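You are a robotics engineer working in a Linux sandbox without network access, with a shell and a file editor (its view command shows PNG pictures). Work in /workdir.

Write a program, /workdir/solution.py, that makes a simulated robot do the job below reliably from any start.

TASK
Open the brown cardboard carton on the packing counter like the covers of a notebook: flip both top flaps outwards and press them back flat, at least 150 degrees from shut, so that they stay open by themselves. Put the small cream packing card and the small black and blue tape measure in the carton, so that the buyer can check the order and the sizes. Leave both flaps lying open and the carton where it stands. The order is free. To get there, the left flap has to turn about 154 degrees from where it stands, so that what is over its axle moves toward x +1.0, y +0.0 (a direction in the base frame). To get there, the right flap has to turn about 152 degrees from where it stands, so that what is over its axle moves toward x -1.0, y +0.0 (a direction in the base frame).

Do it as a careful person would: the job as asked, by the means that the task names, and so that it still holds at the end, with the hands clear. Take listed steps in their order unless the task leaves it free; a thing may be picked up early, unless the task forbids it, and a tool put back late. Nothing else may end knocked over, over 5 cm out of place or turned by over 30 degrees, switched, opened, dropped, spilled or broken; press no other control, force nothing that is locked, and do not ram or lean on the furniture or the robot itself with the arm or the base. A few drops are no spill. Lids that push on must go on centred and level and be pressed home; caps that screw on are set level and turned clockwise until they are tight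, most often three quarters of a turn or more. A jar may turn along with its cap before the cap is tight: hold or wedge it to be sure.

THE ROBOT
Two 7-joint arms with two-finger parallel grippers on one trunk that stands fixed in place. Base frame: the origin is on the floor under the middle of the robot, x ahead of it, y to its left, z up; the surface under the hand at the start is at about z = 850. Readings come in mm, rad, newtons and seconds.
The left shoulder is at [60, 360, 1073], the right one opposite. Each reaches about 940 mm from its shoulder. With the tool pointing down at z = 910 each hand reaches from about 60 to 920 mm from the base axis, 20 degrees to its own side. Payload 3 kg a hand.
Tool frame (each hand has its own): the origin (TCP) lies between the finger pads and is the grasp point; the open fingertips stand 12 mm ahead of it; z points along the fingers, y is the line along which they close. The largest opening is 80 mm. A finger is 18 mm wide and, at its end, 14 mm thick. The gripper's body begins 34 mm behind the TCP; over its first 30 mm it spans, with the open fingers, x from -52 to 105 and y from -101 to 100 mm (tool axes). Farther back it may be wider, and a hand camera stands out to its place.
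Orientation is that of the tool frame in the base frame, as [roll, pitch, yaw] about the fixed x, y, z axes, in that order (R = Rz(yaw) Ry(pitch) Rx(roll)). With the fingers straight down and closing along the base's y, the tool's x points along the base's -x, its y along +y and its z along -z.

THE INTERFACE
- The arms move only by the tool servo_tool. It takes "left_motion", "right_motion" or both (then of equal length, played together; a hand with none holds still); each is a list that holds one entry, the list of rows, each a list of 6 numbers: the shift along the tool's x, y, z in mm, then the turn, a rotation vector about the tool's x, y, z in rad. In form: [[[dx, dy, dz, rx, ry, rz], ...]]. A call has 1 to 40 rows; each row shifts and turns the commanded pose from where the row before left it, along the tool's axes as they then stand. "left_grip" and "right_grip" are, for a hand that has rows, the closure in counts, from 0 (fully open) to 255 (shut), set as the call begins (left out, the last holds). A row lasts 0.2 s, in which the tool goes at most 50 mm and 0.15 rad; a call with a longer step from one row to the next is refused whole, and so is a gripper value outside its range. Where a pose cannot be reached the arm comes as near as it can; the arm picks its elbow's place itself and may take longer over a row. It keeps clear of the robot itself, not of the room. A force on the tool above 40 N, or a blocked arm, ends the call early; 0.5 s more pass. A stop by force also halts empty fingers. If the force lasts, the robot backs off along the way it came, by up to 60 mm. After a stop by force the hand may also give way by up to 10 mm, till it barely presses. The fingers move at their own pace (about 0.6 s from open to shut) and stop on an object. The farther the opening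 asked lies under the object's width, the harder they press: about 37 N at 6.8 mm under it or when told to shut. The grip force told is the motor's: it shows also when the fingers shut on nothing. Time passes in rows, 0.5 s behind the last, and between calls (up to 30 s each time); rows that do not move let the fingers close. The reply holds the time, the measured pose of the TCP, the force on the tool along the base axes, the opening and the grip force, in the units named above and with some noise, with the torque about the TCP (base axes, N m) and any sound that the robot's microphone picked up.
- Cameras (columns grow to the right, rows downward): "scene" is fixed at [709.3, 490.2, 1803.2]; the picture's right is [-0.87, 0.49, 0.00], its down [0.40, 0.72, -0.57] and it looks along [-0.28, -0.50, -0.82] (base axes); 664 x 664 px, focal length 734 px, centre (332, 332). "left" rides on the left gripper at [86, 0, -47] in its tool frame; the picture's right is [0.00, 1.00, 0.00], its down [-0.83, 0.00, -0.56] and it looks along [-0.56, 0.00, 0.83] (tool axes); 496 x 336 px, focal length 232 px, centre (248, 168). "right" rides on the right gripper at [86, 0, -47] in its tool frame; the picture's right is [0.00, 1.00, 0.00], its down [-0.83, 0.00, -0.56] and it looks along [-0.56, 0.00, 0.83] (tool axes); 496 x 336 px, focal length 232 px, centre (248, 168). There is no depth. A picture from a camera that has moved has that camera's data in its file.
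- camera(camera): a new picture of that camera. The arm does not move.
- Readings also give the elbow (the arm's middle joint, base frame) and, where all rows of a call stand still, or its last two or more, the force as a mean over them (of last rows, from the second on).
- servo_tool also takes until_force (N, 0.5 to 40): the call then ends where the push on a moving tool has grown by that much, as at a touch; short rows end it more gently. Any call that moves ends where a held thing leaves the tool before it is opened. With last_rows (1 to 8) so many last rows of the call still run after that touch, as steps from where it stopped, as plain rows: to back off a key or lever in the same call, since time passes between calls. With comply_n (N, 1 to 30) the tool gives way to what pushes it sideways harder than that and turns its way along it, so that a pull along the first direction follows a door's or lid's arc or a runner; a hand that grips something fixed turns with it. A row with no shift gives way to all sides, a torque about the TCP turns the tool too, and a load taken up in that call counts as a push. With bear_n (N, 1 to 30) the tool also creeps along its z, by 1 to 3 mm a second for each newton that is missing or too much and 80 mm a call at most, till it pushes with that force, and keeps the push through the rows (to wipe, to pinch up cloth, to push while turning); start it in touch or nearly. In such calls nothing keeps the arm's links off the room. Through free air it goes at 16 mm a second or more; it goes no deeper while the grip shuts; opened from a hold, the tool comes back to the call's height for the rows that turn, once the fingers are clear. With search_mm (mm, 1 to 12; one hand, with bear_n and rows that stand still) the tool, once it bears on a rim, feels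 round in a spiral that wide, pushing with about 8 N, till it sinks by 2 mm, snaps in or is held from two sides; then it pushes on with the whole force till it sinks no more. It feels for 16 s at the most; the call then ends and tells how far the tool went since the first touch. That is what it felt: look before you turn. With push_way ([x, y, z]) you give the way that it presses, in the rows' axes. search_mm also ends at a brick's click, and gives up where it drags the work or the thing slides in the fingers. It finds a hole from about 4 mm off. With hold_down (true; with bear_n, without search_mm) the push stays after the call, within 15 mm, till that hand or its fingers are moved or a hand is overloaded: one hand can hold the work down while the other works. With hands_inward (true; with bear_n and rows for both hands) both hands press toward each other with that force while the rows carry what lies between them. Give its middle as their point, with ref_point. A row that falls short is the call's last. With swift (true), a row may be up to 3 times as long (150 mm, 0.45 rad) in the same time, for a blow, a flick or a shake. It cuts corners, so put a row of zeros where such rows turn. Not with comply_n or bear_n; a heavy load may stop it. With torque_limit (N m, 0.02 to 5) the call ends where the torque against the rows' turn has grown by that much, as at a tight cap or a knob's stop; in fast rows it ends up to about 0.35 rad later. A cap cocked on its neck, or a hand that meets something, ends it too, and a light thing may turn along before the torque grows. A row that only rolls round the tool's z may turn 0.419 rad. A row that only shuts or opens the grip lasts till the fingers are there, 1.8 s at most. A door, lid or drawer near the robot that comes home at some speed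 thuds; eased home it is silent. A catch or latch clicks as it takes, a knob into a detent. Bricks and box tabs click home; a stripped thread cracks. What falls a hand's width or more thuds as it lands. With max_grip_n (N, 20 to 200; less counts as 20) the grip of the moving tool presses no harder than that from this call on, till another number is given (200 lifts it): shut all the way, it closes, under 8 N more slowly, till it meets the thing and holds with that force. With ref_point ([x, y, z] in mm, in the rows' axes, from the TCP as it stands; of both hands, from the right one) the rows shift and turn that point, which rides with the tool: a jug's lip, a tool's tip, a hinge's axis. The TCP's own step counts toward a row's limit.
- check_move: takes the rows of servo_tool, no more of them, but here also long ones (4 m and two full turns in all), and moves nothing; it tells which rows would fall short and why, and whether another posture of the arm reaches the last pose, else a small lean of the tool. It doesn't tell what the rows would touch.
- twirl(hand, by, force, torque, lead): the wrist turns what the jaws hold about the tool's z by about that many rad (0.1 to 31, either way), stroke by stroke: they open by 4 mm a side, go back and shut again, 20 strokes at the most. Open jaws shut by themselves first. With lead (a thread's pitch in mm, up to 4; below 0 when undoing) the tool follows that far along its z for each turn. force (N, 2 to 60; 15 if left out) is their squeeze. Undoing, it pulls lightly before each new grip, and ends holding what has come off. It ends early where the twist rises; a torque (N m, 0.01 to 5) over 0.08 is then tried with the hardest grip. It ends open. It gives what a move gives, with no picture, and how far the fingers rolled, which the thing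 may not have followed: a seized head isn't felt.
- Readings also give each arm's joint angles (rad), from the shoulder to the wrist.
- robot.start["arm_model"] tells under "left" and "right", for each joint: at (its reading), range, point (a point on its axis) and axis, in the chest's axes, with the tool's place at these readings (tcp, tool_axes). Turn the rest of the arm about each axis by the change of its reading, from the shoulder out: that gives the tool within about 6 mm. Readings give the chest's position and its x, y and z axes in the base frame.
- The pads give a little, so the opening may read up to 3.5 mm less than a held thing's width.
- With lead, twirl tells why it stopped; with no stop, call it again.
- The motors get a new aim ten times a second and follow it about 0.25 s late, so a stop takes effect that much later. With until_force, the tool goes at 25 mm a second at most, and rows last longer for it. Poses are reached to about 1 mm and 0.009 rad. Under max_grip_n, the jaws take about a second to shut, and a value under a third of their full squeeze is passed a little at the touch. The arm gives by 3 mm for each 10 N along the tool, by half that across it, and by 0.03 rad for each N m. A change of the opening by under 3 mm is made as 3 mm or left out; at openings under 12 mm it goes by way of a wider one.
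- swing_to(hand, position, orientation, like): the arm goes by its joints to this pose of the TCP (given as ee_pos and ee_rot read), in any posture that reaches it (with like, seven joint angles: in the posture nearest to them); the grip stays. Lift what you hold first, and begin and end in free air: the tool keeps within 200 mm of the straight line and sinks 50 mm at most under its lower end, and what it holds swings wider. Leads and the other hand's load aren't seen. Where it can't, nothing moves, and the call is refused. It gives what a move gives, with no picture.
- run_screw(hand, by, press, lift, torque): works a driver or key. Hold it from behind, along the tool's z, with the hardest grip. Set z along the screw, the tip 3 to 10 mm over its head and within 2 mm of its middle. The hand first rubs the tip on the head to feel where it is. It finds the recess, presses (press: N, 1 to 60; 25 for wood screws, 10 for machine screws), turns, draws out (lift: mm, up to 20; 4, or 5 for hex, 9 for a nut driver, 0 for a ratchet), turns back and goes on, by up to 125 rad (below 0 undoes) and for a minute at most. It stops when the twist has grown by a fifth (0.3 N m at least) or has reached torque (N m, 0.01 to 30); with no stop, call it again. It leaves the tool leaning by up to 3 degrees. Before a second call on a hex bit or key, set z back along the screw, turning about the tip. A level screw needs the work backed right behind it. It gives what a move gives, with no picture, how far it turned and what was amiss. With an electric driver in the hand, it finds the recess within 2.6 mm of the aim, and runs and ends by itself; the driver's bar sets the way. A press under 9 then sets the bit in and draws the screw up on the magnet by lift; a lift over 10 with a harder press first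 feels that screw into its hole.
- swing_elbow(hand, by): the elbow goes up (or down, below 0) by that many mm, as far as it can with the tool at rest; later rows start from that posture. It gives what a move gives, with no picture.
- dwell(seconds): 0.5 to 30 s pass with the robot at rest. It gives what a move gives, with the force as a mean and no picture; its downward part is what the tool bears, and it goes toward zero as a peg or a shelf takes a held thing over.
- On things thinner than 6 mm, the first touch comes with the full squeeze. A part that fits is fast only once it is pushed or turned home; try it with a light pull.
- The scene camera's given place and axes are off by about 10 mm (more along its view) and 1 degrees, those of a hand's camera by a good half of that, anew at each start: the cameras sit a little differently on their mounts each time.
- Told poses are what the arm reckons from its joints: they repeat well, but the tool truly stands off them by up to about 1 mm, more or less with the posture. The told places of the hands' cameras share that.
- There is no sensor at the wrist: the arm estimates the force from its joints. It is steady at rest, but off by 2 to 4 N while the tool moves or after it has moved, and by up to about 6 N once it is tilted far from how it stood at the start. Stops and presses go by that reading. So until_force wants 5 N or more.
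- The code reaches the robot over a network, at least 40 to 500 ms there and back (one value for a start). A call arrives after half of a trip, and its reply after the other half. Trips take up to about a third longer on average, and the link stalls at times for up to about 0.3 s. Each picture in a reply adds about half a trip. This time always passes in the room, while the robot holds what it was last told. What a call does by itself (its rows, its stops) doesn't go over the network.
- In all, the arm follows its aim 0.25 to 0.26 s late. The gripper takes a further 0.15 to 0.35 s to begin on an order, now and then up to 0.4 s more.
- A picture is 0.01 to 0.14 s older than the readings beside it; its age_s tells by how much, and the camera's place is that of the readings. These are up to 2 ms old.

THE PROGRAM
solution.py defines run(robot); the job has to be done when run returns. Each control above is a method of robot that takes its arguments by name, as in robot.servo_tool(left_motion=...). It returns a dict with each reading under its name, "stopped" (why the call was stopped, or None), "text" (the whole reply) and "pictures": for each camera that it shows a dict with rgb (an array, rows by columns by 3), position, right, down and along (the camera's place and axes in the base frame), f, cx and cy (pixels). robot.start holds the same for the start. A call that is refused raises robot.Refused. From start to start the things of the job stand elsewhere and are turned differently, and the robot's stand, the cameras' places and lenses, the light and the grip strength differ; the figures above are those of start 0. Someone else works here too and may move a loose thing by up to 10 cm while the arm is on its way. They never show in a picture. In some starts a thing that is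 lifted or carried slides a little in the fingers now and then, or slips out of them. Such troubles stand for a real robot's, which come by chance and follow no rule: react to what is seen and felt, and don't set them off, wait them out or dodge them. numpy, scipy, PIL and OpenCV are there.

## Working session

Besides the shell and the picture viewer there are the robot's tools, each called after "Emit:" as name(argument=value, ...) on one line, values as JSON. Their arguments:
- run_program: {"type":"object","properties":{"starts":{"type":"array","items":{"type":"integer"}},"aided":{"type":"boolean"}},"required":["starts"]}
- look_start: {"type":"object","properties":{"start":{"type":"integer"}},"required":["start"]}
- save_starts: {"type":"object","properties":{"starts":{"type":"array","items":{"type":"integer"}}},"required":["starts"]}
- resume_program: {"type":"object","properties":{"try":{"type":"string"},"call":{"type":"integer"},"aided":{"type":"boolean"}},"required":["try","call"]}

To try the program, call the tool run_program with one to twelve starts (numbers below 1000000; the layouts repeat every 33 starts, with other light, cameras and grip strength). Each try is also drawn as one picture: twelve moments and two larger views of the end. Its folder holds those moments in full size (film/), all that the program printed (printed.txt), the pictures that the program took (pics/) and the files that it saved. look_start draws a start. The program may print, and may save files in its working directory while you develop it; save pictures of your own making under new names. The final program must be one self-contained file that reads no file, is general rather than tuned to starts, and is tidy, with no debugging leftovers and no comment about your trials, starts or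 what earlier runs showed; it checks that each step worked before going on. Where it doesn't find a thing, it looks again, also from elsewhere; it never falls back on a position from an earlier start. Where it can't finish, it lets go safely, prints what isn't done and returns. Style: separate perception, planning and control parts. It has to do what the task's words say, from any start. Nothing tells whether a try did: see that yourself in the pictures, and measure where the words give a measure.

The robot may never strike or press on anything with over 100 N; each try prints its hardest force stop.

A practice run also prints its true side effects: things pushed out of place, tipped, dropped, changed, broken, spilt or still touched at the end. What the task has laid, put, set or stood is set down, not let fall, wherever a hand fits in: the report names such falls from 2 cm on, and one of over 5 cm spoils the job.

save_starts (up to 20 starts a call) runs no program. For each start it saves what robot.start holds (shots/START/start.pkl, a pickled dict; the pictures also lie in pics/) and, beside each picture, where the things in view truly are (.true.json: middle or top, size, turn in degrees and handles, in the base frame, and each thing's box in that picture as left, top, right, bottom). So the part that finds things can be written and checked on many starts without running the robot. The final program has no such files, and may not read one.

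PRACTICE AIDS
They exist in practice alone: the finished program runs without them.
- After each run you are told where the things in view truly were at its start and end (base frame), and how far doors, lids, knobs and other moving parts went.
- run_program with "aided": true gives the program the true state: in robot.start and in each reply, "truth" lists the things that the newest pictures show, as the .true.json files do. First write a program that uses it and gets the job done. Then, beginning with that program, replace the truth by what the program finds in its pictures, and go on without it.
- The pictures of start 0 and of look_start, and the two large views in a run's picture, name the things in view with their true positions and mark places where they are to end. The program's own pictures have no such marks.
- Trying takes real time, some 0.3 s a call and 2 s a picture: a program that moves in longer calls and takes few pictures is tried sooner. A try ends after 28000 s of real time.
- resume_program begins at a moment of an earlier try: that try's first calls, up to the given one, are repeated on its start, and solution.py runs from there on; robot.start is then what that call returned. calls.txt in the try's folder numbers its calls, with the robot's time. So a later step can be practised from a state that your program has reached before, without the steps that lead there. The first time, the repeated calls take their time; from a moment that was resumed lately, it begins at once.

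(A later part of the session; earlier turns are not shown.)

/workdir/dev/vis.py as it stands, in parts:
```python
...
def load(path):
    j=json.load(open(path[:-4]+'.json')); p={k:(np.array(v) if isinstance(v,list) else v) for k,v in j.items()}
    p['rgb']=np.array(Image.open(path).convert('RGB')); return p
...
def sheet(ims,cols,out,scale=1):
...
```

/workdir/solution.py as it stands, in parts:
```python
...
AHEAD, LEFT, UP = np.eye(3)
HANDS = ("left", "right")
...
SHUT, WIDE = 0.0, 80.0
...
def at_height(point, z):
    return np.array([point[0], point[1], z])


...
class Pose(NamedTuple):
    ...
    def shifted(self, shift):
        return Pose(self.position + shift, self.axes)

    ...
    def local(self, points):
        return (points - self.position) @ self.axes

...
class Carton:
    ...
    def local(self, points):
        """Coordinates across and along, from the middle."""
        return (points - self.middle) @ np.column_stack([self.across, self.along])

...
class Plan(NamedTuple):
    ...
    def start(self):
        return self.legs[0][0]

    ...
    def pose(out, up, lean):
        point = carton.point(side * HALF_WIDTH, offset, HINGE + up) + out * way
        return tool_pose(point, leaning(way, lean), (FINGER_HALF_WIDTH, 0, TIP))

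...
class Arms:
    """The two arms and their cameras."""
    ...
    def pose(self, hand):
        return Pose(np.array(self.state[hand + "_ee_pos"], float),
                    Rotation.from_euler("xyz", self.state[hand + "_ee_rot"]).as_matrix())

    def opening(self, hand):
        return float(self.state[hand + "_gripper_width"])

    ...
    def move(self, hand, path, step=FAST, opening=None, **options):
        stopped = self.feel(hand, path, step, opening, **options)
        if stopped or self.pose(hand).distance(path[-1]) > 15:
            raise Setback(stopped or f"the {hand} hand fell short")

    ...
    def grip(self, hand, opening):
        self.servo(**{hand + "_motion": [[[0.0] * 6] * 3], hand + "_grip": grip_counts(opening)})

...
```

```bash
cd /workdir; grep -h "card before\|card after" runs/02[014]*/log.txt | paste - - | cut -c1-200; cat dev/vis.py
```

```text
    card before [537.0, 87.0, 963.0] 60 [927.0, 998.0]	    card after [570.0, 73.0, 947.0] 26 [929.0, 964.0]
    card before [506.0, -84.0, 962.0] 60 [927.0, 997.0]	    card after [488.0, -83.0, 950.0] 32 [929.0, 971.0]
    card before [681.0, 158.0, 964.0] 60 [928.0, 999.0]	    card after [688.0, 136.0, 953.0] 38 [929.0, 976.0]
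    card before [564.0, 19.0, 966.0] 60 [927.0, 1004.0]	    card after [551.0, 18.0, 948.0] 29 [929.0, 966.0]
    card before [744.0, 55.0, 963.0] 60 [929.0, 998.0]	    card after [719.0, 58.0, 952.0] 37 [929.0, 975.0]
    card before [492.0, -21.0, 964.0] 60 [927.0, 1001.0]	    card after [480.0, -21.0, 946.0] 27 [929.0, 964.0]
    card before [610.0, -71.0, 959.0] 60 [922.0, 996.0]	    card after [587.0, -70.0, 850.0] 0 [850.0, 851.0]
    card before [704.0, 37.0, 964.0] 60 [929.0, 999.0]	    card after [672.0, 66.0, 954.0] 33 [924.0, 983.0]
    card before [712.0, -69.0, 964.0] 60 [928.0, 1000.0]	    card after [699.0, -68.0, 949.0] 31 [929.0, 969.0]
    card before [702.0, -9.0, 963.0] 60 [928.0, 998.0]	    card after [740.0, 20.0, 930.0] 1 [929.0, 931.0]
    card before [744.0, 56.0, 963.0] 60 [927.0, 999.0]	    card after [743.0, 60.0, 933.0] 10 [926.0, 941.0]
    card before [757.0, -51.0, 964.0] 60 [928.0, 1000.0]	    card after [751.0, -59.0, 930.0] 0 [929.0, 931.0]
    card before [645.0, 32.0, 965.0] 60 [927.0, 1002.0]	    card after [643.0, 26.0, 930.0] 0 [929.0, 930.0]
    card before [545.0, 35.0, 964.0] 60 [928.0, 1000.0]	    card after [531.0, 32.0, 948.0] 30 [929.0, 968.0]
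    card before [584.0, 70.0, 964.0] 60 [929.0, 999.0]	    card after [581.0, 57.0, 947.0] 28 [929.0, 966.0]
    card before [520.0, 124.0, 964.0] 60 [929.0, 999.0]	    card after [515.0, 109.0, 964.0] 33 [925.0, 1003.0]
import json,numpy as np,cv2,glob,pickle
from PIL import Image
def load(path):
    j=json.load(open(path[:-4]+'.json')); p={k:(np.array(v) if isinstance(v,list) else v) for k,v in j.items()}
    p['rgb']=np.array(Image.open(path).convert('RGB')); return p
def proj(p,P):
    d=np.asarray(P,float)-p['position']; z=d@p['along']
    return np.stack([p['cx']+p['f']*(d@p['right'])/z,p['cy']+p['f']*(d@p['down'])/z],-1)
def back(p,uv,z):
    uv=np.asarray(uv,float); d=p['along']+(uv[...,:1]-p['cx'])/p['f']*p['right']+(uv[...,1:]-p['cy'])/p['f']*p['down']
    return p['position']+d*((z-p['position'][2])/d[...,2:])
def rect(p,x0,x1,y0,y1,z,s=2):
    X,Y=np.meshgrid(np.arange(x1,x0,-s),np.arange(y1,y0,-s),indexing='ij')
    uv=proj(p,np.stack([X,Y,X*0+z],-1)).astype(np.float32)-.5
    return cv2.remap(p['rgb'],uv[...,0],uv[...,1],cv2.INTER_LINEAR)
def sheet(ims,cols,out,scale=1):
    ims=[np.array(Image.open(i).convert('RGB')) if isinstance(i,str) else i for i in ims]
    ims=[cv2.resize(i,None,fx=scale,fy=scale,interpolation=cv2.INTER_AREA if scale<1 else cv2.INTER_CUBIC) for i in ims]
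    h=max(i.shape[0] for i in ims); w=max(i.shape[1] for i in ims); r=(len(ims)+cols-1)//cols
    S=np.zeros((r*h,cols*w,3),np.uint8)
    for k,i in enumerate(ims):
        if i.ndim==2: i=np.dstack([i]*3)
        S[k//cols*h:k//cols*h+i.shape[0],k%cols*w:k%cols*w+i.shape[1]]=i
    Image.fromarray(S).save(out)
```

```bash
cd /workdir; tail -22 runs/024_start12/log.txt | cut -c1-230; for s in 23 25 3 4 7 10; do echo == $s; grep -B3 -A2 "card before" runs/024_start$s/log.txt | cut -c1-150; done; cat dev/x1.py | head -40; tail -5 runs/024_start12/calls.txt; grep -n "sound" -i runs/024_start12/calls.txt | head
```

```text
      #131 201.5 r 5 [ 448.2 -496.9  890.7] F [-3.4, -0.6, -3.2] w 79.9 q [-0.1  0.  -0.5  2.7  1.6  1.  -0.8] ez 1385.9 
      #132 203.4 r 3 [ 448.2 -497.   890.7] F [-3.2, -0.8, -3.1] w 0.3 q [-0.1  0.  -0.5  2.7  1.6  1.  -0.8] ez 1386.2 
      #133 204.6 r 2 [ 454.9 -496.3  906.5] F [-3.5, 0.5, -3.5] w 0.3 q [-0.1 -0.  -0.5  2.7  1.6  1.  -0.7] ez 1390.0 
    [32] find_card 1 None 0.1s
      #135 207.5 r 5 [ 547.  -496.9  966. ] F [-4.4, -0.4, -2.9] w 0.3 q [-0.   0.  -0.4  2.5  1.6  0.9 -0.5] ez 1389.0 
    plan right [ 680.7  -26.7 1058.4] z [0.6, 0.28, -0.75] cost 52 room 19 open 80 2.3s
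      #137 215.8 r 28 [ 683.2  -26.7 1058.6] F [-3.9, 0.1, -1.0] w 0.3 q [ 1.3  0.4 -0.8  2.   0.8  0.2  1.8] ez 1342.0 
      #138 217.5 r 5 [680.8 -27.6 998.8] F [-2.5, 0.0, -0.5] w 0.3 q [ 1.1  0.5 -0.5  2.   0.9  0.1  1.6] ez 1325.0 
      #139 221.5 r 16 [679.3 -26.  984.1] F [-3.7, 0.4, 3.0] w 0.3 q [ 1.   0.5 -0.5  2.   1.   0.   1.6] ez 1320.0 
      #140 222.9 r 3 [680.3 -27.  985. ] F [-3.9, 0.1, 0.1] w 0.3 q [ 1.1  0.5 -0.5  2.   1.   0.1  1.6] ez 1320.0 
    card before [702.0, -9.0, 963.0] 60 [928.0, 998.0]
      #141 225.3 r 3 [679.6 -27.3 985.3] F [-3.6, 0.0, -1.2] w 79.9 q [ 1.1  0.5 -0.5  2.   1.   0.   1.6] ez 1321.1 
    card after [740.0, 20.0, 930.0] 1 [929.0, 931.0]
      #142 227.8 r 7 [654.3 -14.6 977.8] F [-2.5, -0.4, -1.0] w 79.9 q [ 1.1  0.5 -0.5  2.   1.  -0.   1.6] ez 1325.0 
      #143 229.8 r 3 [ 654.   -14.8 1086.2] F [-2.9, -0.3, -0.8] w 79.9 q [ 1.6  0.4 -1.   2.   0.7  0.2  1.9] ez 1353.1 
      #145 236.0 r 26 [ 532.3 -335.5 1297.4] F [-0.1, 0.9, -0.2] w 79.9 q [ 1.5 -0.7 -1.   1.7 -0.5  1.7 -0.5] ez 1351.1 
      #146 238.1 r 3 [ 532.3 -335.2 1297.4] F [-0.2, 1.1, -0.3] w 0.0 q [ 1.5 -0.7 -1.   1.7 -0.5  1.7 -0.5] ez 1351.1 
take_stock
    [33] find_carton 2 [663.8 -37.  -69.4 167.8 165.7] err [0.8 1.  0.6] true 166.4 165.0 0.1s
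    [34] find_tape 2 [ 605.8 -126.6  962.5] 21 True err [ 1.8 -0.6  1.5  0.7] 0.6s
    [35] find_card 2 [739.8  21.5 929.5] -24  err [-0.2  1.5 -0.5 -0.1] 0.1s
END {'all': 148, 'servo_tool': 85, 'camera': 41, 'check_move': 24} 441s
== 23
      #113 201.3 r 5 [724.9  31.6 998.7] F [-0.7, -1.3, -0.8] w 0.2 q [ 0.8  0.6 -0.2  1.7  0.6  0.1  1.8] ez 1296.8 
      #114 205.2 r 16 [724.2  32.4 984.5] F [-2.0, -0.2, 2.9] w 0.2 q [ 0.8  0.6 -0.2  1.8  0.6  0.1  1.7] ez 1290.9 
      #115 206.6 r 3 [724.5  31.2 985.1] F [-0.9, -1.1, 0.8] w 0.2 q [ 0.8  0.6 -0.2  1.8  0.6  0.1  1.7] ez 1292.1 
    card before [744.0, 56.0, 963.0] 60 [927.0, 999.0]
      #116 209.1 r 3 [724.3  32.3 985.2] F [-0.7, -1.5, -0.5] w 80.1 q [ 0.8  0.6 -0.2  1.8  0.6  0.1  1.8] ez 1292.1 
    card after [743.0, 60.0, 933.0] 10 [926.0, 941.0]
== 25
      #126 191.1 r 4 [736.6 -74.2 998.5] F [-0.3, 0.7, 3.7] w 0.2 q [0.4 0.4 0.1 1.9 0.6 0.1 1.6] ez 1321.9 
      #127 195.2 r 16 [735.9 -73.4 986.9] F [-0.7, 2.0, 6.7] w 0.2 q [0.3 0.5 0.1 1.9 0.6 0.1 1.5] ez 1318.0 stopped in row 16 (right hand): the force
      #128 196.4 r 3 [736.  -73.5 987.7] F [0.1, 1.3, 4.9] w 0.2 q [0.3 0.5 0.1 1.9 0.6 0.1 1.5] ez 1318.0 
    card before [757.0, -51.0, 964.0] 60 [928.0, 1000.0]
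      #129 198.8 r 3 [735.5 -74.  988.6] F [1.3, 0.9, 3.4] w 80.0 q [0.3 0.5 0.1 1.9 0.6 0.1 1.6] ez 1318.8 
    card after [751.0, -59.0, 930.0] 0 [929.0, 931.0]
== 3
      #102 168.2 r 4 [631.7   0.  998.9] F [0.1, -1.1, 0.6] w 0.3 q [ 0.6  0.3 -0.1  2.   1.6  0.5  0.5] ez 1349.9 
      #103 171.7 r 16 [630.2   1.4 991. ] F [-0.1, -0.2, 2.5] w 0.3 q [ 0.6  0.3 -0.1  2.   1.6  0.5  0.5] ez 1348.1 stopped in row 14 (right hand): t
      #104 173.0 r 3 [631.    0.4 991.6] F [0.0, -0.5, 1.5] w 0.3 q [ 0.6  0.3 -0.1  2.   1.6  0.5  0.5] ez 1348.1 
    card before [645.0, 32.0, 965.0] 60 [927.0, 1002.0]
      #105 175.5 r 3 [630.8   0.1 991.5] F [0.6, 0.3, -0.8] w 80.0 q [ 0.6  0.3 -0.1  2.   1.6  0.5  0.5] ez 1348.1 
    card after [643.0, 26.0, 930.0] 0 [929.0, 930.0]
== 4
      #117 214.2 r 4 [547.    4.4 997.4] F [-1.5, 0.3, 0.7] w 0.3 q [0.1 0.2 0.4 2.2 1.2 0.6 0.4] ez 1371.1 
      #118 218.4 r 15 [545.7   4.7 985.6] F [-3.3, 1.3, 4.4] w 0.3 q [0.1 0.2 0.4 2.2 1.3 0.6 0.4] ez 1367.9 stopped in row 15 (right hand): the force
      #119 219.8 r 3 [545.9   4.2 986.7] F [-2.0, 1.4, 3.3] w 0.3 q [0.1 0.2 0.4 2.2 1.3 0.6 0.4] ez 1369.1 
    card before [545.0, 35.0, 964.0] 60 [928.0, 1000.0]
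      #120 222.6 r 3 [545.9   4.2 986.8] F [-1.6, 1.3, 2.8] w 80.1 q [0.1 0.2 0.4 2.2 1.3 0.6 0.4] ez 1369.1 
    card after [531.0, 32.0, 948.0] 30 [929.0, 968.0]
== 7
      #102 180.9 r 4 [553.9  67.8 999. ] F [-1.9, 0.1, 0.1] w 0.4 q [ 0.5  0.2  0.2  2.1 -1.2  0.2 -0.9] ez 1359.1 
      #103 185.1 r 16 [554.6  66.9 984.7] F [-1.3, -2.5, 3.1] w 0.4 q [ 0.5  0.3  0.1  2.1 -1.3  0.2 -0.8] ez 1354.9 stopped in row 16 (right hand): t
      #104 186.5 r 3 [554.8  67.3 986.4] F [-1.6, -0.9, -0.2] w 0.4 q [ 0.5  0.3  0.1  2.1 -1.3  0.2 -0.8] ez 1354.9 
    card before [584.0, 70.0, 964.0] 60 [929.0, 999.0]
      #105 189.3 r 3 [554.7  67.3 986.6] F [-1.8, -0.7, -0.4] w 79.9 q [ 0.5  0.3  0.1  2.1 -1.3  0.2 -0.8] ez 1354.8 
    card after [581.0, 57.0, 947.0] 28 [929.0, 966.0]
== 10
      #102 168.7 r 5 [697.6 -96.6 997.9] F [-3.0, -0.5, 0.7] w 0.2 q [ 0.6  0.3 -0.2  2.   1.4  0.5  0.6] ez 1343.0 
      #103 172.4 r 15 [696.2 -95.6 987.9] F [-3.6, -1.0, 0.5] w 0.2 q [ 0.6  0.4 -0.2  2.   1.5  0.5  0.6] ez 1340.0 stopped in row 15 (right hand): t
      #104 173.6 r 3 [696.8 -96.1 989.2] F [-2.3, -1.2, -0.3] w 0.2 q [ 0.6  0.4 -0.2  2.   1.5  0.5  0.6] ez 1340.2 
    card before [712.0, -69.0, 964.0] 60 [928.0, 1000.0]
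      #105 175.7 r 3 [696.8 -96.  989.3] F [-1.9, -1.6, -1.1] w 79.7 q [ 0.6  0.4 -0.2  2.   1.5  0.5  0.6] ez 1340.2 
    card after [699.0, -68.0, 949.0] 31 [929.0, 969.0]
def run(robot):
    arms=Arms(robot); c=Carton(536.4992883961548,62.60564917158456,-0.049099537911149994,2.239942734826924,0.09117844142630258)
    legs=flap_legs(c,-1,-35); print(legs[3][0].position,arms.pose('left').position)
    rows=rows_along([arms.pose('left')]+legs[4],18.0,0.13)
    for part in (rows[:11],rows[11:15],rows[15:]):
        arms.servo(left_motion=[part]); r=robot.camera(camera='scene'); robot.camera(camera='left')
        t=r['truth']; t={x['name']:x for x in (t.get('things',t) if isinstance(t,dict) else t)}
        k=[x for n,x in t.items() if 'carton' in n][0]
        print(arms.pose('left').position,arms.state['left_ft_force'],k['centre'],k['yaw'],k.get('tilt'),t['right flap']['now'])
146 230.1 s check_move
147 236.0 s servo_tool
148 238.1 s servo_tool
149 238.3 s camera
150 238.7 s camera
```

```bash
cd /workdir; for s in 12 9 23 25 3 4 7 10; do n=$(grep -B1 "card before" runs/024_start$s/log.txt | head -1 | awk '{print $1}' | tr -d '#'); echo $s $n; sed -n "$((n-3)),$((n+3))p" runs/024_start$s/calls.txt | tr '\n' ';'; echo; done; head -3 runs/024_start12/calls.txt; python3 - <<'E'
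import json,glob
f=sorted(glob.glob('/workdir/shots/12/pics/*scene*.true.json'))[0]
for t in json.load(open(f)) if isinstance(json.load(open(f)),list) else json.load(open(f))['things']:
    if 'card' in t['name'] or 'shirt' in t['name']: print(t)
E
```

```text
12 140
137 215.8 s servo_tool;138 217.5 s servo_tool;139 221.5 s servo_tool;140 222.9 s servo_tool;141 223.1 s camera;142 225.3 s servo_tool;143 225.5 s camera;
9 104
101 171.9 s servo_tool;102 173.6 s servo_tool;103 177.5 s servo_tool;104 178.8 s servo_tool;105 178.9 s camera;106 180.8 s servo_tool;107 181.0 s camera;
23 115
112 199.4 s servo_tool;113 201.3 s servo_tool;114 205.2 s servo_tool;115 206.6 s servo_tool;116 206.8 s camera;117 209.1 s servo_tool;118 209.3 s camera;
25 128
125 189.6 s servo_tool;126 191.1 s servo_tool;127 195.2 s servo_tool;128 196.4 s servo_tool;129 196.6 s camera;130 198.8 s servo_tool;131 199.0 s camera;
3 104
101 166.8 s servo_tool;102 168.2 s servo_tool;103 171.7 s servo_tool;104 173.0 s servo_tool;105 173.2 s camera;106 175.5 s servo_tool;107 175.7 s camera;
4 119
116 212.6 s servo_tool;117 214.2 s servo_tool;118 218.4 s servo_tool;119 219.8 s servo_tool;120 220.1 s camera;121 222.6 s servo_tool;122 222.9 s camera;
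7 104
101 179.4 s servo_tool;102 180.9 s servo_tool;103 185.1 s servo_tool;104 186.5 s servo_tool;105 186.8 s camera;106 189.3 s servo_tool;107 189.6 s camera;
10 104
101 167.1 s servo_tool;102 168.7 s servo_tool;103 172.4 s servo_tool;104 173.6 s servo_tool;105 173.8 s camera;106 175.7 s servo_tool;107 175.9 s camera;
1 1.9 s servo_tool
2 2.1 s camera
3 2.4 s camera
{'name': 'packing card', 'centre': [560.0, -470.0, 850.0], 'size': [127.0, 76.0, 1.0], 'yaw': -90.0, 'tilt': 0, 'foot_top_z': [850.0, 851.0], 'box': [274, 235, 324, 278]}
{'name': 'unsealed red-marked Brivenn t-shirt carton', 'centre': [663.0, -39.0, 895.0], 'size': [237.0, 370.0, 89.0], 'yaw': 110.0, 'tilt': 0, 'foot_top_z': [850.0, 939.0], 'box': [112, 336, 437, 564]}
{'name': 'bagged t-shirt', 'centre': [660.0, -38.0, 917.0], 'corners': [[502.0, 11.0, 909.0], [562.0, -173.0, 923.0], [823.0, -89.0, 908.0], [759.0, 99.0, 909.0]], 'top_z': 930.0, 'box': [164, 348, 350, 430]}
```

```bash
cd /workdir/dev; cat > xl.py <<'E'
np.set_printoptions(precision=1, suppress=True, linewidth=200)
def truth(robot,arms,tag,cam='right'):
    r=robot.camera(camera=cam); t=r['truth']; t={x['name']:x for x in (t.get('things',t) if isinstance(t,dict) else t)}
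    k=t.get('packing card'); h='right'
    print(tag,arms.pose(h).position,arms.state[h+'_ft_force'],arms.opening(h),k and (k['centre'],k['yaw'],k['tilt'],k['foot_top_z']))
E
cat > x1.py <<'E'
def run(robot):
    robot.start.setdefault('arm_model',{h:{'point':[np.zeros(3)]} for h in HANDS})
    arms=Arms(robot); truth(robot,arms,'before')
    for o in (14,20,30,40,50,60,70,80):
        arms.grip('right',o); truth(robot,arms,o)
E
cat src/*.py xl.py x1.py > ../solution.py
```

```text
(no output)
```

Emit:
resume_program(try="024_start12", call=140, aided=true)

```text
start 12: the program ran to its end; ended at 239 s after 17 calls; force stops 0; side effects: none; picture: runs/025_start12/film.png
truly, at the start (base frame, mm): left flap middle [684.0, -97.0, 952.0], turned to 10.8 degrees (shut 0.0, open 170.0); right flap middle [642.0, 20.0, 954.0], turned to 12.9 degrees (shut 0.0, open 170.0); packing card middle [560.0, -470.0, 850.0], turned -90.0 degrees; unsealed red-marked Brivenn t-shirt carton middle [663.0, -39.0, 895.0], turned 110.0 degrees; tape measure middle [706.0, 213.0, 883.0], turned 3.0 degrees; bagged t-shirt middle [660.0, -38.0, 917.0]
truly, at the end (base frame, mm): left flap middle [724.0, -202.0, 954.0], turned to 166.5 degrees (shut 0.0, open 170.0); right flap middle [602.0, 125.0, 956.0], turned to 165.0 degrees (shut 0.0, open 170.0); packing card middle [703.0, -15.0, 930.0], turned -101.0 degrees; unsealed red-marked Brivenn t-shirt carton middle [663.0, -38.0, 895.0], turned 110.0 degrees; tape measure middle [604.0, -126.0, 961.0], turned 20.0 degrees; bagged t-shirt middle [661.0, -39.0, 917.0]; bagged t-shirt middle [664.0, -39.0, 892.0]; bagged t-shirt middle [666.0, -39.0, 867.0]; water bottle middle [950.0, 50.0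, 956.0], turned -90.0 degrees; lid middle [950.0, 50.0, 1060.0], turned -90.0 degrees; top packing counter drawer middle [663.0, 0.0, 662.0], slid to 0.0 (shut 0.0, open 488.0); tape dispenser middle [960.0, -170.0, 886.0], turned -90.0 degrees; tumbler middle [950.0, 170.0, 896.0], turned -90.0 degrees; rubber stamp middle [730.0, -380.0, 889.0], turned -90.0 degrees; ink pad middle [910.0, -370.0, 858.0], turned -90.0 degrees; pen pot middle [960.0, 310.0, 899.0], turned -90.0 degrees
truly, parts that move: left flap turns from 0 (shut) to 170 (open) degrees: 10.8 at the start, 10.8 to 166.5 on the way, 166.5 at the end; right flap turns from 0 (shut) to 170 (open) degrees: 12.9 at the start, 0.8 to 165 on the way, 165 at the end; top packing counter drawer slides from 0 (shut) to 488 (open) mm: 0 at the start, 0 to 0 on the way, 0 at the end; cash box key turns from 0 (shut) to 90 (open) degrees: 0 at the start, 0 to 0 on the way, 0 at the end; cash box lid turns from 0 (shut) to 105 (open) degrees: -0 at the start, -0 to -0 on the way, -0 at the end
before [680.2 -27.2 985.1] [-3.9, 0.1, 0.1] 0.3 ([702.0, -9.0, 963.0], -113.0, 60, [928.0, 998.0])
14 [680.1 -26.9 985.3] [-3.6, -0.5, -0.7] 14.2 ([702.0, -13.0, 958.0], -109.0, 50, [929.0, 988.0])
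20 [680.1 -26.9 985.3] [-3.7, -0.5, -0.7] 20.1 ([701.0, -12.0, 957.0], -109.0, 47, [929.0, 986.0])
30 [680.1 -26.9 985.3] [-3.7, -0.4, -0.8] 30.4 ([699.0, -11.0, 956.0], -111.0, 44, [929.0, 983.0])
40 [680.1 -26.9 985.4] [-3.6, -0.3, -0.5] 40.3 ([699.0, -8.0, 954.0], -113.0, 40, [929.0, 979.0])
50 [680.1 -26.9 985.4] [-3.6, -0.4, -0.6] 50.2 ([703.0, -15.0, 930.0], -101.0, 0, [929.0, 930.0])
60 [680.1 -26.9 985.4] [-3.5, -0.4, -0.7] 60.1 ([703.0, -15.0, 930.0], -101.0, 0, [929.0, 930.0])
70 [680.1 -26.9 985.3] [-3.6, -0.3, -0.7] 70.3 ([703.0, -15.0, 930.0], -101.0, 0, [929.0, 930.0])
80 [680.1 -26.9 985.4] [-3.5, -0.5, -0.7] 79.9 ([703.0, -15.0, 930.0], -101.0, 0, [929.0, 930.0])
```

```bash
cd /workdir/dev; cat > x1.py <<'E'
def run(robot):
    arms=Arms(robot)
    arms.grip('right',80); print(arms.state['text']); truth(robot,arms,80)
E
cat src/*.py xl.py x1.py > ../solution.py; ls ../runs/025_start12/pics; python3 - <<'E'
import vis,glob
vis.sheet(sorted(glob.glob('../runs/025_start12/pics/*right.png'))[-9:][:6],3,'a.png')
E
```

```text
166_right.json
166_right.png
168_right.json
168_right.png
170_right.json
170_right.png
173_right.json
173_right.png
175_right.json
175_right.png
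177_right.json
177_right.png
179_right.json
179_right.png
181_right.json
181_right.png
183_right.json
183_right.png
```

Emit:
resume_program(try="024_start12", call=141, aided=true)

```text
start 12: the program ran to its end; ended at 226 s after 2 calls; force stops 0; side effects: packing slip was dropped, not set down; packing card was let fall 6 cm into its place; picture: runs/026_start12/film.png
truly, at the start (base frame, mm): left flap middle [684.0, -97.0, 952.0], turned to 10.8 degrees (shut 0.0, open 170.0); right flap middle [642.0, 20.0, 954.0], turned to 12.9 degrees (shut 0.0, open 170.0); packing card middle [560.0, -470.0, 850.0], turned -90.0 degrees; unsealed red-marked Brivenn t-shirt carton middle [663.0, -39.0, 895.0], turned 110.0 degrees; tape measure middle [706.0, 213.0, 883.0], turned 3.0 degrees; bagged t-shirt middle [660.0, -38.0, 917.0]
truly, at the end (base frame, mm): left flap middle [724.0, -202.0, 954.0], turned to 166.4 degrees (shut 0.0, open 170.0); right flap middle [603.0, 125.0, 956.0], turned to 165.0 degrees (shut 0.0, open 170.0); packing card middle [740.0, 20.0, 930.0], turned -114.0 degrees; unsealed red-marked Brivenn t-shirt carton middle [663.0, -38.0, 895.0], turned 110.0 degrees; bagged t-shirt middle [661.0, -39.0, 917.0]; bagged t-shirt middle [664.0, -39.0, 892.0]; bagged t-shirt middle [666.0, -39.0, 867.0]; water bottle middle [950.0, 50.0, 956.0], turned -90.0 degrees; lid middle [950.0, 50.0, 1060.0], turned -90.0 degrees; top packing counter drawer middle [663.0, 0.0, 662.0], slid to 0.0 (shut 0.0, open 488.0); tape dispenser middle [960.0, -170.0, 886.0], turned -90.0 degrees; tumbler middle [950.0, 170.0, 896.0], turned -90.0 degrees; rubber stamp middle [730.0, -380.0, 889.0], turned -90.0 degrees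; ink pad middle [910.0, -370.0, 858.0], turned -90.0 degrees; pen pot middle [960.0, 310.0, 899.0], turned -90.0 degrees
truly, parts that move: left flap turns from 0 (shut) to 170 (open) degrees: 10.8 at the start, 10.8 to 166.4 on the way, 166.4 at the end; right flap turns from 0 (shut) to 170 (open) degrees: 12.9 at the start, 12.9 to 165 on the way, 165 at the end; top packing counter drawer slides from 0 (shut) to 488 (open) mm: 0 at the start, 0 to 0 on the way, 0 at the end
time: 225.3
left_ee_pos: [530.6, 254.3, 1299.3]
left_ee_rot: [-3.14, 0.052, 2.182]
left_ft_force: [1.6, 0.2, -0.1]
left_mean force: [1.54, 0.28, -0.15]
left_moment: [-0.09, 0.14, 0.05]
left_gripper_width: 0.0
left_grasp_force: 22.5
left_joint angles: [0.19, -0.232, 0.012, 1.749, 0.04, 1.588, -0.757]
left_elbow: [67.1, 358.1, 1399.8]
right_ee_pos: [679.6, -27.4, 985.2]
right_ee_rot: [2.554, -0.444, 1.424]
right_ft_force: [-3.6, 0.0, -1.1]
right_mean force: [-3.59, 0.02, -0.66]
right_moment: [0.05, -0.05, -0.04]
right_gripper_width: 79.9
right_grasp_force: 0.0
right_joint angles: [1.052, 0.475, -0.487, 1.983, 0.965, 0.049, 1.597]
right_elbow: [196.9, -196.9, 1321.0]
right joints allow a turn about the tool's z of: [0.698, -6.283]
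chest position: [-0.2, -0.1, 1073.1]
chest axes: [[1.0, 0.0, 0.0], [0.0, 1.0, 0.0], [0.0, 0.0, 1.0]]
80 [679.6 -27.4 985.2] [-3.6, 0.0, -1.1] 79.9 ([740.0, 20.0, 930.0], -114.0, 1, [929.0, 931.0])
```

View /workdir/dev/a.png

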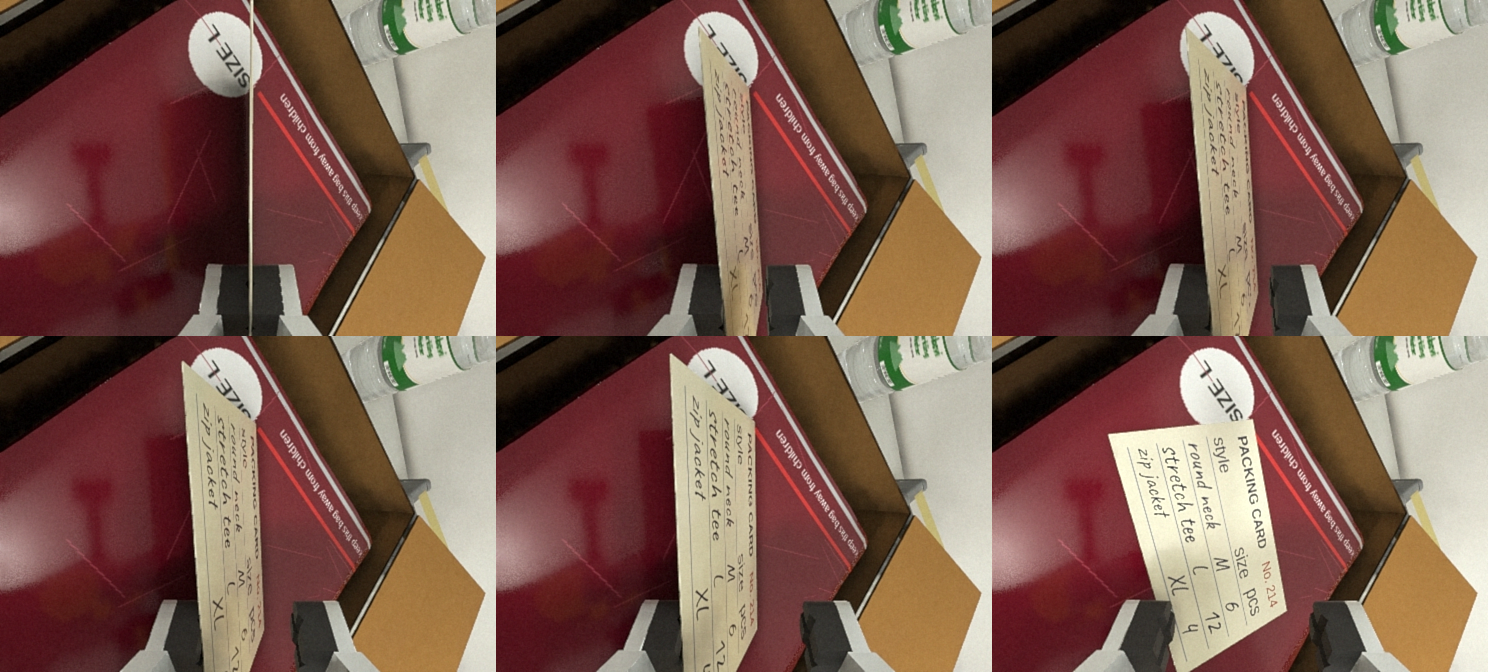

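```bash
cd /workdir/dev; cat > x1.py <<'E'
def run(robot):
    arms=Arms(robot)
    for o in (24,34,44):
        arms.grip('right',o); truth(robot,arms,o)
E
cat src/*.py xl.py x1.py > ../solution.py; python3 - <<'E'
import vis,glob
fs=sorted(glob.glob('../runs/024_start9/pics/*.png')); print([f[-14:] for f in fs][28:42])
E
```

```text
['/109_right.png', '/113_right.png', '/119_right.png', '/127_scene.png', '/129_scene.png', 's/136_left.png', '/137_right.png', '/139_right.png', 's/141_left.png', '/142_right.png', 's/144_left.png', '/145_right.png', 's/148_left.png', '/149_right.png']
```

Emit:
resume_program(try="024_start12", call=141, aided=true)

```text
start 12: the program ran to its end; ended at 229 s after 6 calls; force stops 0; side effects: packing slip is still touched; picture: runs/027_start12/film.png
truly, at the start (base frame, mm): left flap middle [684.0, -97.0, 952.0], turned to 10.8 degrees (shut 0.0, open 170.0); right flap middle [642.0, 20.0, 954.0], turned to 12.9 degrees (shut 0.0, open 170.0); packing card middle [560.0, -470.0, 850.0], turned -90.0 degrees; unsealed red-marked Brivenn t-shirt carton middle [663.0, -39.0, 895.0], turned 110.0 degrees; tape measure middle [706.0, 213.0, 883.0], turned 3.0 degrees; bagged t-shirt middle [660.0, -38.0, 917.0]
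truly, at the end (base frame, mm): left flap middle [724.0, -202.0, 954.0], turned to 166.5 degrees (shut 0.0, open 170.0); right flap middle [602.0, 125.0, 956.0], turned to 165.0 degrees (shut 0.0, open 170.0); packing card middle [714.0, -13.0, 947.0], turned -124.0 degrees; unsealed red-marked Brivenn t-shirt carton middle [663.0, -38.0, 895.0], turned 110.0 degrees; bagged t-shirt middle [661.0, -39.0, 917.0]; bagged t-shirt middle [664.0, -39.0, 892.0]; bagged t-shirt middle [666.0, -39.0, 867.0]; water bottle middle [950.0, 50.0, 956.0], turned -90.0 degrees; lid middle [950.0, 50.0, 1060.0], turned -90.0 degrees; top packing counter drawer middle [663.0, 0.0, 662.0], slid to 0.0 (shut 0.0, open 488.0); tape dispenser middle [960.0, -170.0, 886.0], turned -90.0 degrees; tumbler middle [950.0, 170.0, 896.0], turned -90.0 degrees; rubber stamp middle [730.0, -380.0, 889.0], turned -90.0 degrees; ink pad middle [910.0, -370.0, 858.0], turned -90.0 degrees; pen pot middle [960.0, 310.0, 899.0], turned -90.0 degrees
truly, parts that move: left flap turns from 0 (shut) to 170 (open) degrees: 10.8 at the start, 10.8 to 166.5 on the way, 166.5 at the end; right flap turns from 0 (shut) to 170 (open) degrees: 12.9 at the start, 12.9 to 165 on the way, 165 at the end; top packing counter drawer slides from 0 (shut) to 488 (open) mm: 0 at the start, 0 to 0 on the way, 0 at the end
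24 [680.1 -26.9 985.3] [-3.6, -0.5, -0.7] 24.1 ([715.0, -12.0, 954.0], -125.0, 41, [929.0, 979.0])
34 [680.1 -26.9 985.4] [-3.6, -0.3, -0.6] 34.3 ([714.0, -12.0, 952.0], -125.0, 36, [929.0, 974.0])
44 [680.1 -26.9 985.3] [-3.7, -0.3, -0.6] 44.2 ([714.0, -13.0, 947.0], -124.0, 28, [929.0, 966.0])
```

Emit:
resume_program(try="024_start9", call=105, aided=true)

```text
start 9: the program ran to its end; ended at 184 s after 6 calls; force stops 0; side effects: packing slip is still touched; picture: runs/028_start9/film.png
truly, at the start (base frame, mm): left flap middle [570.0, 160.0, 952.0], turned to 10.8 degrees (shut 0.0, open 170.0); right flap middle [452.0, 120.0, 954.0], turned to 12.9 degrees (shut 0.0, open 170.0); packing card middle [410.0, -270.0, 850.0], turned -90.0 degrees; unsealed red-marked Brivenn t-shirt carton middle [511.0, 140.0, 895.0], turned -161.0 degrees; tape measure middle [523.0, 477.0, 883.0], turned 178.0 degrees; lid middle [800.0, 250.0, 1060.0], turned -90.0 degrees; bagged t-shirt middle [510.0, 137.0, 917.0]; bagged t-shirt middle [510.0, 140.0, 892.0]; bagged t-shirt middle [510.0, 143.0, 867.0]; water bottle middle [800.0, 250.0, 956.0], turned -90.0 degrees; tumbler middle [800.0, 370.0, 896.0], turned -90.0 degrees; rubber stamp middle [580.0, -180.0, 889.0], turned -90.0 degrees
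truly, at the end (base frame, mm): left flap middle [675.0, 197.0, 954.0], turned to 166.4 degrees (shut 0.0, open 170.0); right flap middle [345.0, 83.0, 954.0], turned to 166.7 degrees (shut 0.0, open 170.0); packing card middle [517.0, 124.0, 975.0], turned 15.0 degrees; unsealed red-marked Brivenn t-shirt carton middle [510.0, 140.0, 895.0], turned -161.0 degrees; tape measure middle [419.0, 222.0, 962.0], turned -161.0 degrees; bagged t-shirt middle [509.0, 138.0, 917.0]; bagged t-shirt middle [509.0, 141.0, 892.0]; bagged t-shirt middle [509.0, 143.0, 867.0]; rubber stamp middle [580.0, -180.0, 889.0], turned -90.0 degrees; water bottle middle [800.0, 250.0, 956.0], turned -90.0 degrees; lid middle [800.0, 250.0, 1060.0], turned -90.0 degrees; tape dispenser middle [810.0, 30.0, 886.0], turned -90.0 degrees; ink pad middle [760.0, -170.0, 858.0], turned -90.0 degrees; tumbler middle [800.0, 370.0, 896.0], turned -90.0 degrees
truly, parts that move: left flap turns from 0 (shut) to 170 (open) degrees: 10.8 at the start, 2.5 to 166.4 on the way, 166.4 at the end; right flap turns from 0 (shut) to 170 (open) degrees: 12.9 at the start, 12.9 to 166.7 on the way, 166.7 at the end; cash box key turns from 0 (shut) to 90 (open) degrees: 0 at the start, 0 to 0 on the way, 0 at the end; cash box lid turns from 0 (shut) to 105 (open) degrees: -0 at the start, -0 to -0 on the way, -0 at the end; iron heat dial turns from 0 (shut) to 270 (open) degrees: 0 at the start, 0 to 0 on the way, 0 at the end
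24 [495.  108.9 986.3] [-1.9, 2.8, 0.6] 24.1 ([514.0, 132.0, 977.0], 20.0, 34, [937.0, 1017.0])
34 [495.  108.9 986.3] [-1.9, 2.6, 0.7] 34.0 ([516.0, 128.0, 977.0], 17.0, 33, [937.0, 1017.0])
44 [495.  108.9 986.3] [-2.1, 3.0, 1.0] 44.1 ([517.0, 124.0, 975.0], 15.0, 34, [934.0, 1016.0])
```

```bash
cd /workdir/dev; cat > x1.py <<'E'
def run(robot):
    arms=Arms(robot); truth(robot,arms,'start')
    arms.move('right',[arms.pose('right').shifted(-8*UP)],2.0); truth(robot,arms,'low')
    for o in (24,44):
        arms.grip('right',o); truth(robot,arms,o)
E
cat src/*.py xl.py x1.py > ../solution.py
```

```text
(no output)
```

Emit:
resume_program(try="024_start9", call=102, aided=true)

```text
start 9: the program ran to its end; ended at 180 s after 7 calls; force stops 0; side effects: packing slip is still touched; picture: runs/029_start9/film.png
truly, at the start (base frame, mm): left flap middle [570.0, 160.0, 952.0], turned to 10.8 degrees (shut 0.0, open 170.0); right flap middle [452.0, 120.0, 954.0], turned to 12.9 degrees (shut 0.0, open 170.0); packing card middle [410.0, -270.0, 850.0], turned -90.0 degrees; unsealed red-marked Brivenn t-shirt carton middle [511.0, 140.0, 895.0], turned -161.0 degrees; tape measure middle [523.0, 477.0, 883.0], turned 178.0 degrees; lid middle [800.0, 250.0, 1060.0], turned -90.0 degrees; bagged t-shirt middle [510.0, 137.0, 917.0]; bagged t-shirt middle [510.0, 140.0, 892.0]; bagged t-shirt middle [510.0, 143.0, 867.0]; water bottle middle [800.0, 250.0, 956.0], turned -90.0 degrees; tumbler middle [800.0, 370.0, 896.0], turned -90.0 degrees; rubber stamp middle [580.0, -180.0, 889.0], turned -90.0 degrees
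truly, at the end (base frame, mm): left flap middle [675.0, 197.0, 954.0], turned to 166.4 degrees (shut 0.0, open 170.0); right flap middle [345.0, 83.0, 954.0], turned to 166.6 degrees (shut 0.0, open 170.0); packing card middle [517.0, 118.0, 956.0], turned 2.0 degrees; unsealed red-marked Brivenn t-shirt carton middle [510.0, 140.0, 895.0], turned -161.0 degrees; tape measure middle [420.0, 221.0, 962.0], turned -161.0 degrees; bagged t-shirt middle [509.0, 138.0, 917.0]; bagged t-shirt middle [510.0, 140.0, 892.0]; bagged t-shirt middle [510.0, 143.0, 867.0]; rubber stamp middle [580.0, -180.0, 889.0], turned -90.0 degrees; water bottle middle [800.0, 250.0, 956.0], turned -90.0 degrees; lid middle [800.0, 250.0, 1060.0], turned -90.0 degrees; tape dispenser middle [810.0, 30.0, 886.0], turned -90.0 degrees; ink pad middle [760.0, -170.0, 858.0], turned -90.0 degrees; tumbler middle [800.0, 370.0, 896.0], turned -90.0 degrees
truly, parts that move: left flap turns from 0 (shut) to 170 (open) degrees: 10.8 at the start, 2.5 to 166.4 on the way, 166.4 at the end; right flap turns from 0 (shut) to 170 (open) degrees: 12.9 at the start, 12.9 to 166.6 on the way, 166.6 at the end; cash box key turns from 0 (shut) to 90 (open) degrees: 0 at the start, 0 to 0 on the way, 0 at the end; cash box lid turns from 0 (shut) to 105 (open) degrees: -0 at the start, -0 to -0 on the way, -0 at the end; iron heat dial turns from 0 (shut) to 270 (open) degrees: 0 at the start, 0 to 0 on the way, 0 at the end
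start [493.7 109.4 999.2] [-2.1, 3.7, 0.5] 0.2 ([519.0, 124.0, 977.0], 3.0, 60, [942.0, 1012.0])
low [493.9 109.2 990.9] [-0.8, 3.5, 0.8] 0.2 ([519.0, 124.0, 969.0], 3.0, 60, [933.0, 1004.0])
24 [493.8 109.1 990.9] [-0.8, 3.5, 0.8] 24.1 ([521.0, 120.0, 960.0], 3.0, 53, [929.0, 991.0])
44 [493.8 109.1 990.9] [-0.8, 3.5, 1.0] 44.1 ([517.0, 118.0, 956.0], 2.0, 43, [929.0, 982.0])
```

Emit:
resume_program(try="024_start12", call=138, aided=true)

```text
start 12: the program ran to its end; ended at 224 s after 7 calls; force stops 0; side effects: packing slip is still touched; picture: runs/030_start12/film.png
truly, at the start (base frame, mm): left flap middle [684.0, -97.0, 952.0], turned to 10.8 degrees (shut 0.0, open 170.0); right flap middle [642.0, 20.0, 954.0], turned to 12.9 degrees (shut 0.0, open 170.0); packing card middle [560.0, -470.0, 850.0], turned -90.0 degrees; unsealed red-marked Brivenn t-shirt carton middle [663.0, -39.0, 895.0], turned 110.0 degrees; tape measure middle [706.0, 213.0, 883.0], turned 3.0 degrees; bagged t-shirt middle [660.0, -38.0, 917.0]
truly, at the end (base frame, mm): left flap middle [724.0, -202.0, 954.0], turned to 166.9 degrees (shut 0.0, open 170.0); right flap middle [603.0, 126.0, 955.0], turned to 165.4 degrees (shut 0.0, open 170.0); packing card middle [687.0, -2.0, 952.0], turned -119.0 degrees; unsealed red-marked Brivenn t-shirt carton middle [664.0, -38.0, 895.0], turned 110.0 degrees; tape measure middle [607.0, -124.0, 961.0], turned 20.0 degrees; bagged t-shirt middle [664.0, -37.0, 917.0]; bagged t-shirt middle [666.0, -37.0, 892.0]; bagged t-shirt middle [669.0, -37.0, 867.0]; water bottle middle [950.0, 50.0, 956.0], turned -90.0 degrees; lid middle [950.0, 50.0, 1060.0], turned -90.0 degrees; top packing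 counter drawer middle [663.0, 0.0, 662.0], slid to 0.0 (shut 0.0, open 488.0); tape dispenser middle [960.0, -170.0, 886.0], turned -90.0 degrees; tumbler middle [950.0, 170.0, 896.0], turned -90.0 degrees; rubber stamp middle [730.0, -380.0, 889.0], turned -90.0 degrees; ink pad middle [910.0, -370.0, 858.0], turned -90.0 degrees
truly, parts that move: left flap turns from 0 (shut) to 170 (open) degrees: 10.8 at the start, 10.8 to 166.9 on the way, 166.9 at the end; right flap turns from 0 (shut) to 170 (open) degrees: 12.9 at the start, 0.8 to 165.4 on the way, 165.4 at the end; top packing counter drawer slides from 0 (shut) to 488 (open) mm: 0 at the start, 0 to 0 on the way, 0 at the end; cash box key turns from 0 (shut) to 90 (open) degrees: 0 at the start, 0 to 0 on the way, 0 at the end; cash box lid turns from 0 (shut) to 105 (open) degrees: -0 at the start, -0 to -0 on the way, -0 at the end
start [680.7 -27.6 998.8] [-2.5, 0.0, -0.5] 0.3 ([702.0, -9.0, 977.0], -113.0, 60, [941.0, 1012.0])
low [680.1 -27.6 990.3] [-2.7, 0.0, 0.2] 0.3 ([701.0, -9.0, 968.0], -113.0, 60, [933.0, 1004.0])
24 [679.  -26.7 992.3] [-3.7, -0.9, 2.7] 24.1 ([693.0, -4.0, 958.0], -118.0, 56, [923.0, 994.0])
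44 [680.1 -27.4 990.9] [-3.3, -0.2, -1.4] 44.2 ([687.0, -2.0, 952.0], -119.0, 55, [917.0, 987.0])
```

```bash
cd /workdir/dev; cat > xl.py <<'E'
np.set_printoptions(precision=1, suppress=True, linewidth=200)
def card(robot):
    r=robot.camera(camera='right'); t=r['truth']; t={x['name']:x for x in (t.get('things',t) if isinstance(t,dict) else t)}
    return t.get('packing card')
def truth(robot,arms,tag):
    k=card(robot); h='right'
    print(tag,arms.pose(h).position,arms.state[h+'_ft_force'],arms.opening(h),k and (k['centre'],k['yaw'],k['tilt'],k['foot_top_z']))
def series(robot,o,gap,n,**opt):
    arms=Arms(robot); h='right'; z0=None
    for i in range(n):
        k=card(robot); arms.move(h,[arms.pose(h).shifted((929+gap-k['foot_top_z'][0])*UP)],2.0,**opt); a=card(robot); p=arms.pose(h); w=arms.opening(h)
        z0=z0 or p.position[2]-gap
        arms.grip(h,o); b=card(robot)
        print(w,p.local(np.array(a['centre'])),a['foot_top_z'],'->',(np.array(b['centre'])-a['centre'])@p.axes,b['yaw']-a['yaw'],b['tilt'],b['foot_top_z'])
        if b['tilt']<20: break
        arms.move(h,[Pose(at_height(p.position,z0),p.axes)],2.0)
        arms.grip(h,SHUT)
E
cat > x1.py <<'E'
def run(robot):
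    series(robot,14,1,20)
E
cat src/*.py xl.py x1.py > ../solution.py
```

```text
(no output)
```

Emit:
resume_program(try="024_start12", call=138, aided=true)

```text
start 12: the program ran to its end; ended at 367 s after 140 calls; force stops 0; side effects: packing slip is still touched; picture: runs/031_start12/film.png
truly, at the start (base frame, mm): left flap middle [684.0, -97.0, 952.0], turned to 10.8 degrees (shut 0.0, open 170.0); right flap middle [642.0, 20.0, 954.0], turned to 12.9 degrees (shut 0.0, open 170.0); packing card middle [560.0, -470.0, 850.0], turned -90.0 degrees; unsealed red-marked Brivenn t-shirt carton middle [663.0, -39.0, 895.0], turned 110.0 degrees; tape measure middle [706.0, 213.0, 883.0], turned 3.0 degrees; bagged t-shirt middle [660.0, -38.0, 917.0]
truly, at the end (base frame, mm): left flap middle [783.0, -241.0, 951.0], turned to 170.0 degrees (shut 0.0, open 170.0); right flap middle [661.0, 88.0, 951.0], turned to 170.0 degrees (shut 0.0, open 170.0); packing card middle [720.0, -28.0, 963.0], turned -112.0 degrees; unsealed red-marked Brivenn t-shirt carton middle [722.0, -76.0, 895.0], turned 110.0 degrees; tape measure middle [707.0, -161.0, 961.0], turned 21.0 degrees; bagged t-shirt middle [764.0, -72.0, 916.0]; bagged t-shirt middle [766.0, -73.0, 892.0]; bagged t-shirt middle [769.0, -73.0, 866.0]; water bottle middle [950.0, 50.0, 956.0], turned -90.0 degrees; lid middle [950.0, 50.0, 1060.0], turned -90.0 degrees; tape dispenser middle [964.0, -171.0, 886.0], turned -92.0 degrees; top packing counter drawer middle [663.0, 0.0, 662.0], slid to 0.0 (shut 0.0, open 488.0); rubber stamp middle [730.0, -380.0, 889.0], turned -90.0 degrees; tumbler middle [950.0, 170.0, 896.0], turned -90.0 degrees; ink pad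 middle [910.0, -370.0, 858.0], turned -90.0 degrees
truly, parts that move: left flap turns from 0 (shut) to 170 (open) degrees: 10.8 at the start, 10.8 to 170 on the way, 170 at the end; right flap turns from 0 (shut) to 170 (open) degrees: 12.9 at the start, 12.9 to 170 on the way, 170 at the end; top packing counter drawer slides from 0 (shut) to 488 (open) mm: 0 at the start, 0 to 0 on the way, 0 at the end
0.3 [ 9.4 -0.5 33.8] [930.0, 1001.0] -> [ 3.3 -9.7  2.1] -4.0 58 [925.0, 998.0]
0.0 [ 9.3 -0.1 38.6] [929.0, 1001.0] -> [ 1.4 -8.5 -0.8] 0.0 55 [927.0, 998.0]
0.0 [10.2  0.4 38.6] [928.0, 1001.0] -> [ 1.8 -7.9 -1.6] 0.0 54 [926.0, 999.0]
0.0 [10.   0.5 38.4] [929.0, 1001.0] -> [ 1.8 -7.9 -1.6] 0.0 55 [926.0, 999.0]
0.0 [10.6 -0.7 39.3] [928.0, 1003.0] -> [ 2.2 -7.5 -2.4] 0.0 55 [926.0, 1001.0]
0.0 [11.3  0.2 38.6] [928.0, 1004.0] -> [ 0.9 -7.6 -1.9] 0.0 54 [927.0, 1002.0]
0.0 [11.3  0.4 39. ] [928.0, 1005.0] -> [ 2.2 -7.5 -2.4] 0.0 54 [927.0, 1002.0]
0.0 [12.4  0.  38.3] [928.0, 1005.0] -> [  6.9 -14.9  -2. ] 4.0 60 [923.0, 1005.0]
0.0 [14.4  0.1 39.1] [929.0, 1009.0] -> [ 2.6 -8.3 -1.4] 0.0 55 [927.0, 1007.0]
0.0 [14.5  0.2 38.4] [928.0, 1008.0] -> [-0.  -8.6 -0.5] 0.0 55 [924.0, 1005.0]
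0.0 [14.4  0.5 38.6] [928.0, 1008.0] -> [ 2.6 -8.3 -1.5] 0.0 54 [926.0, 1007.0]
0.0 [15.6  0.8 38. ] [929.0, 1010.0] -> [ 0.4 -8.1 -1.2] 0.0 54 [927.0, 1008.0]
0.0 [15.9 -0.5 38.9] [928.0, 1010.0] -> [ 1.7 -7.9 -1.8] 0.0 54 [926.0, 1009.0]
0.0 [16.3  0.4 37.8] [929.0, 1012.0] -> [ 1.3 -8.4 -1. ] 0.0 54 [927.0, 1009.0]
0.0 [15.8  0.8 37.8] [929.0, 1011.0] -> [ 2.6 -8.3 -1.5] 0.0 54 [927.0, 1009.0]
0.0 [16.4  0.1 37.8] [929.0, 1011.0] -> [ 1.9 -7.2 -1.1] 0.0 54 [927.0, 1009.0]
0.0 [16.8  0.5 37.9] [929.0, 1012.0] -> [ 1.5 -7.7 -0.4] 0.0 54 [927.0, 1009.0]
0.0 [16.8  0.5 39. ] [930.0, 1012.0] -> [ 0.4 -8.1 -1.2] 0.0 54 [927.0, 1009.0]
0.0 [17.5  0.8 38.4] [929.0, 1013.0] -> [ 0.4 -8.1 -1.2] 0.0 53 [927.0, 1009.0]
0.0 [18.2  0.5 37.7] [929.0, 1013.0] -> [ 1.8 -7.9 -1.8] 0.0 54 [927.0, 1011.0]
```

```bash
cd /workdir/dev; python3 - <<'E'
import vis,glob,numpy as np
from PIL import Image
def c(f): return np.array(Image.open(f).convert('RGB'))[150:336,170:330]
a=sorted(glob.glob('../runs/031_start12/pics/*right.png')); a=[f for f in a if '/000_' not in f][-60:]
b=sorted(glob.glob('../runs/030_start12/pics/*right.png'))[-4:]
d=sorted(glob.glob('../runs/028_start9/pics/*right.png'))[-3:]
e=sorted(glob.glob('../runs/025_start12/pics/*right.png'))[-9:]
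vis.sheet([c(f) for f in [a[1],a[2],a[4],a[5],b[2],b[3],d[0],d[2],e[1],e[2]]],5,'a.png',2.0)
E
```

```text
(no output)
```

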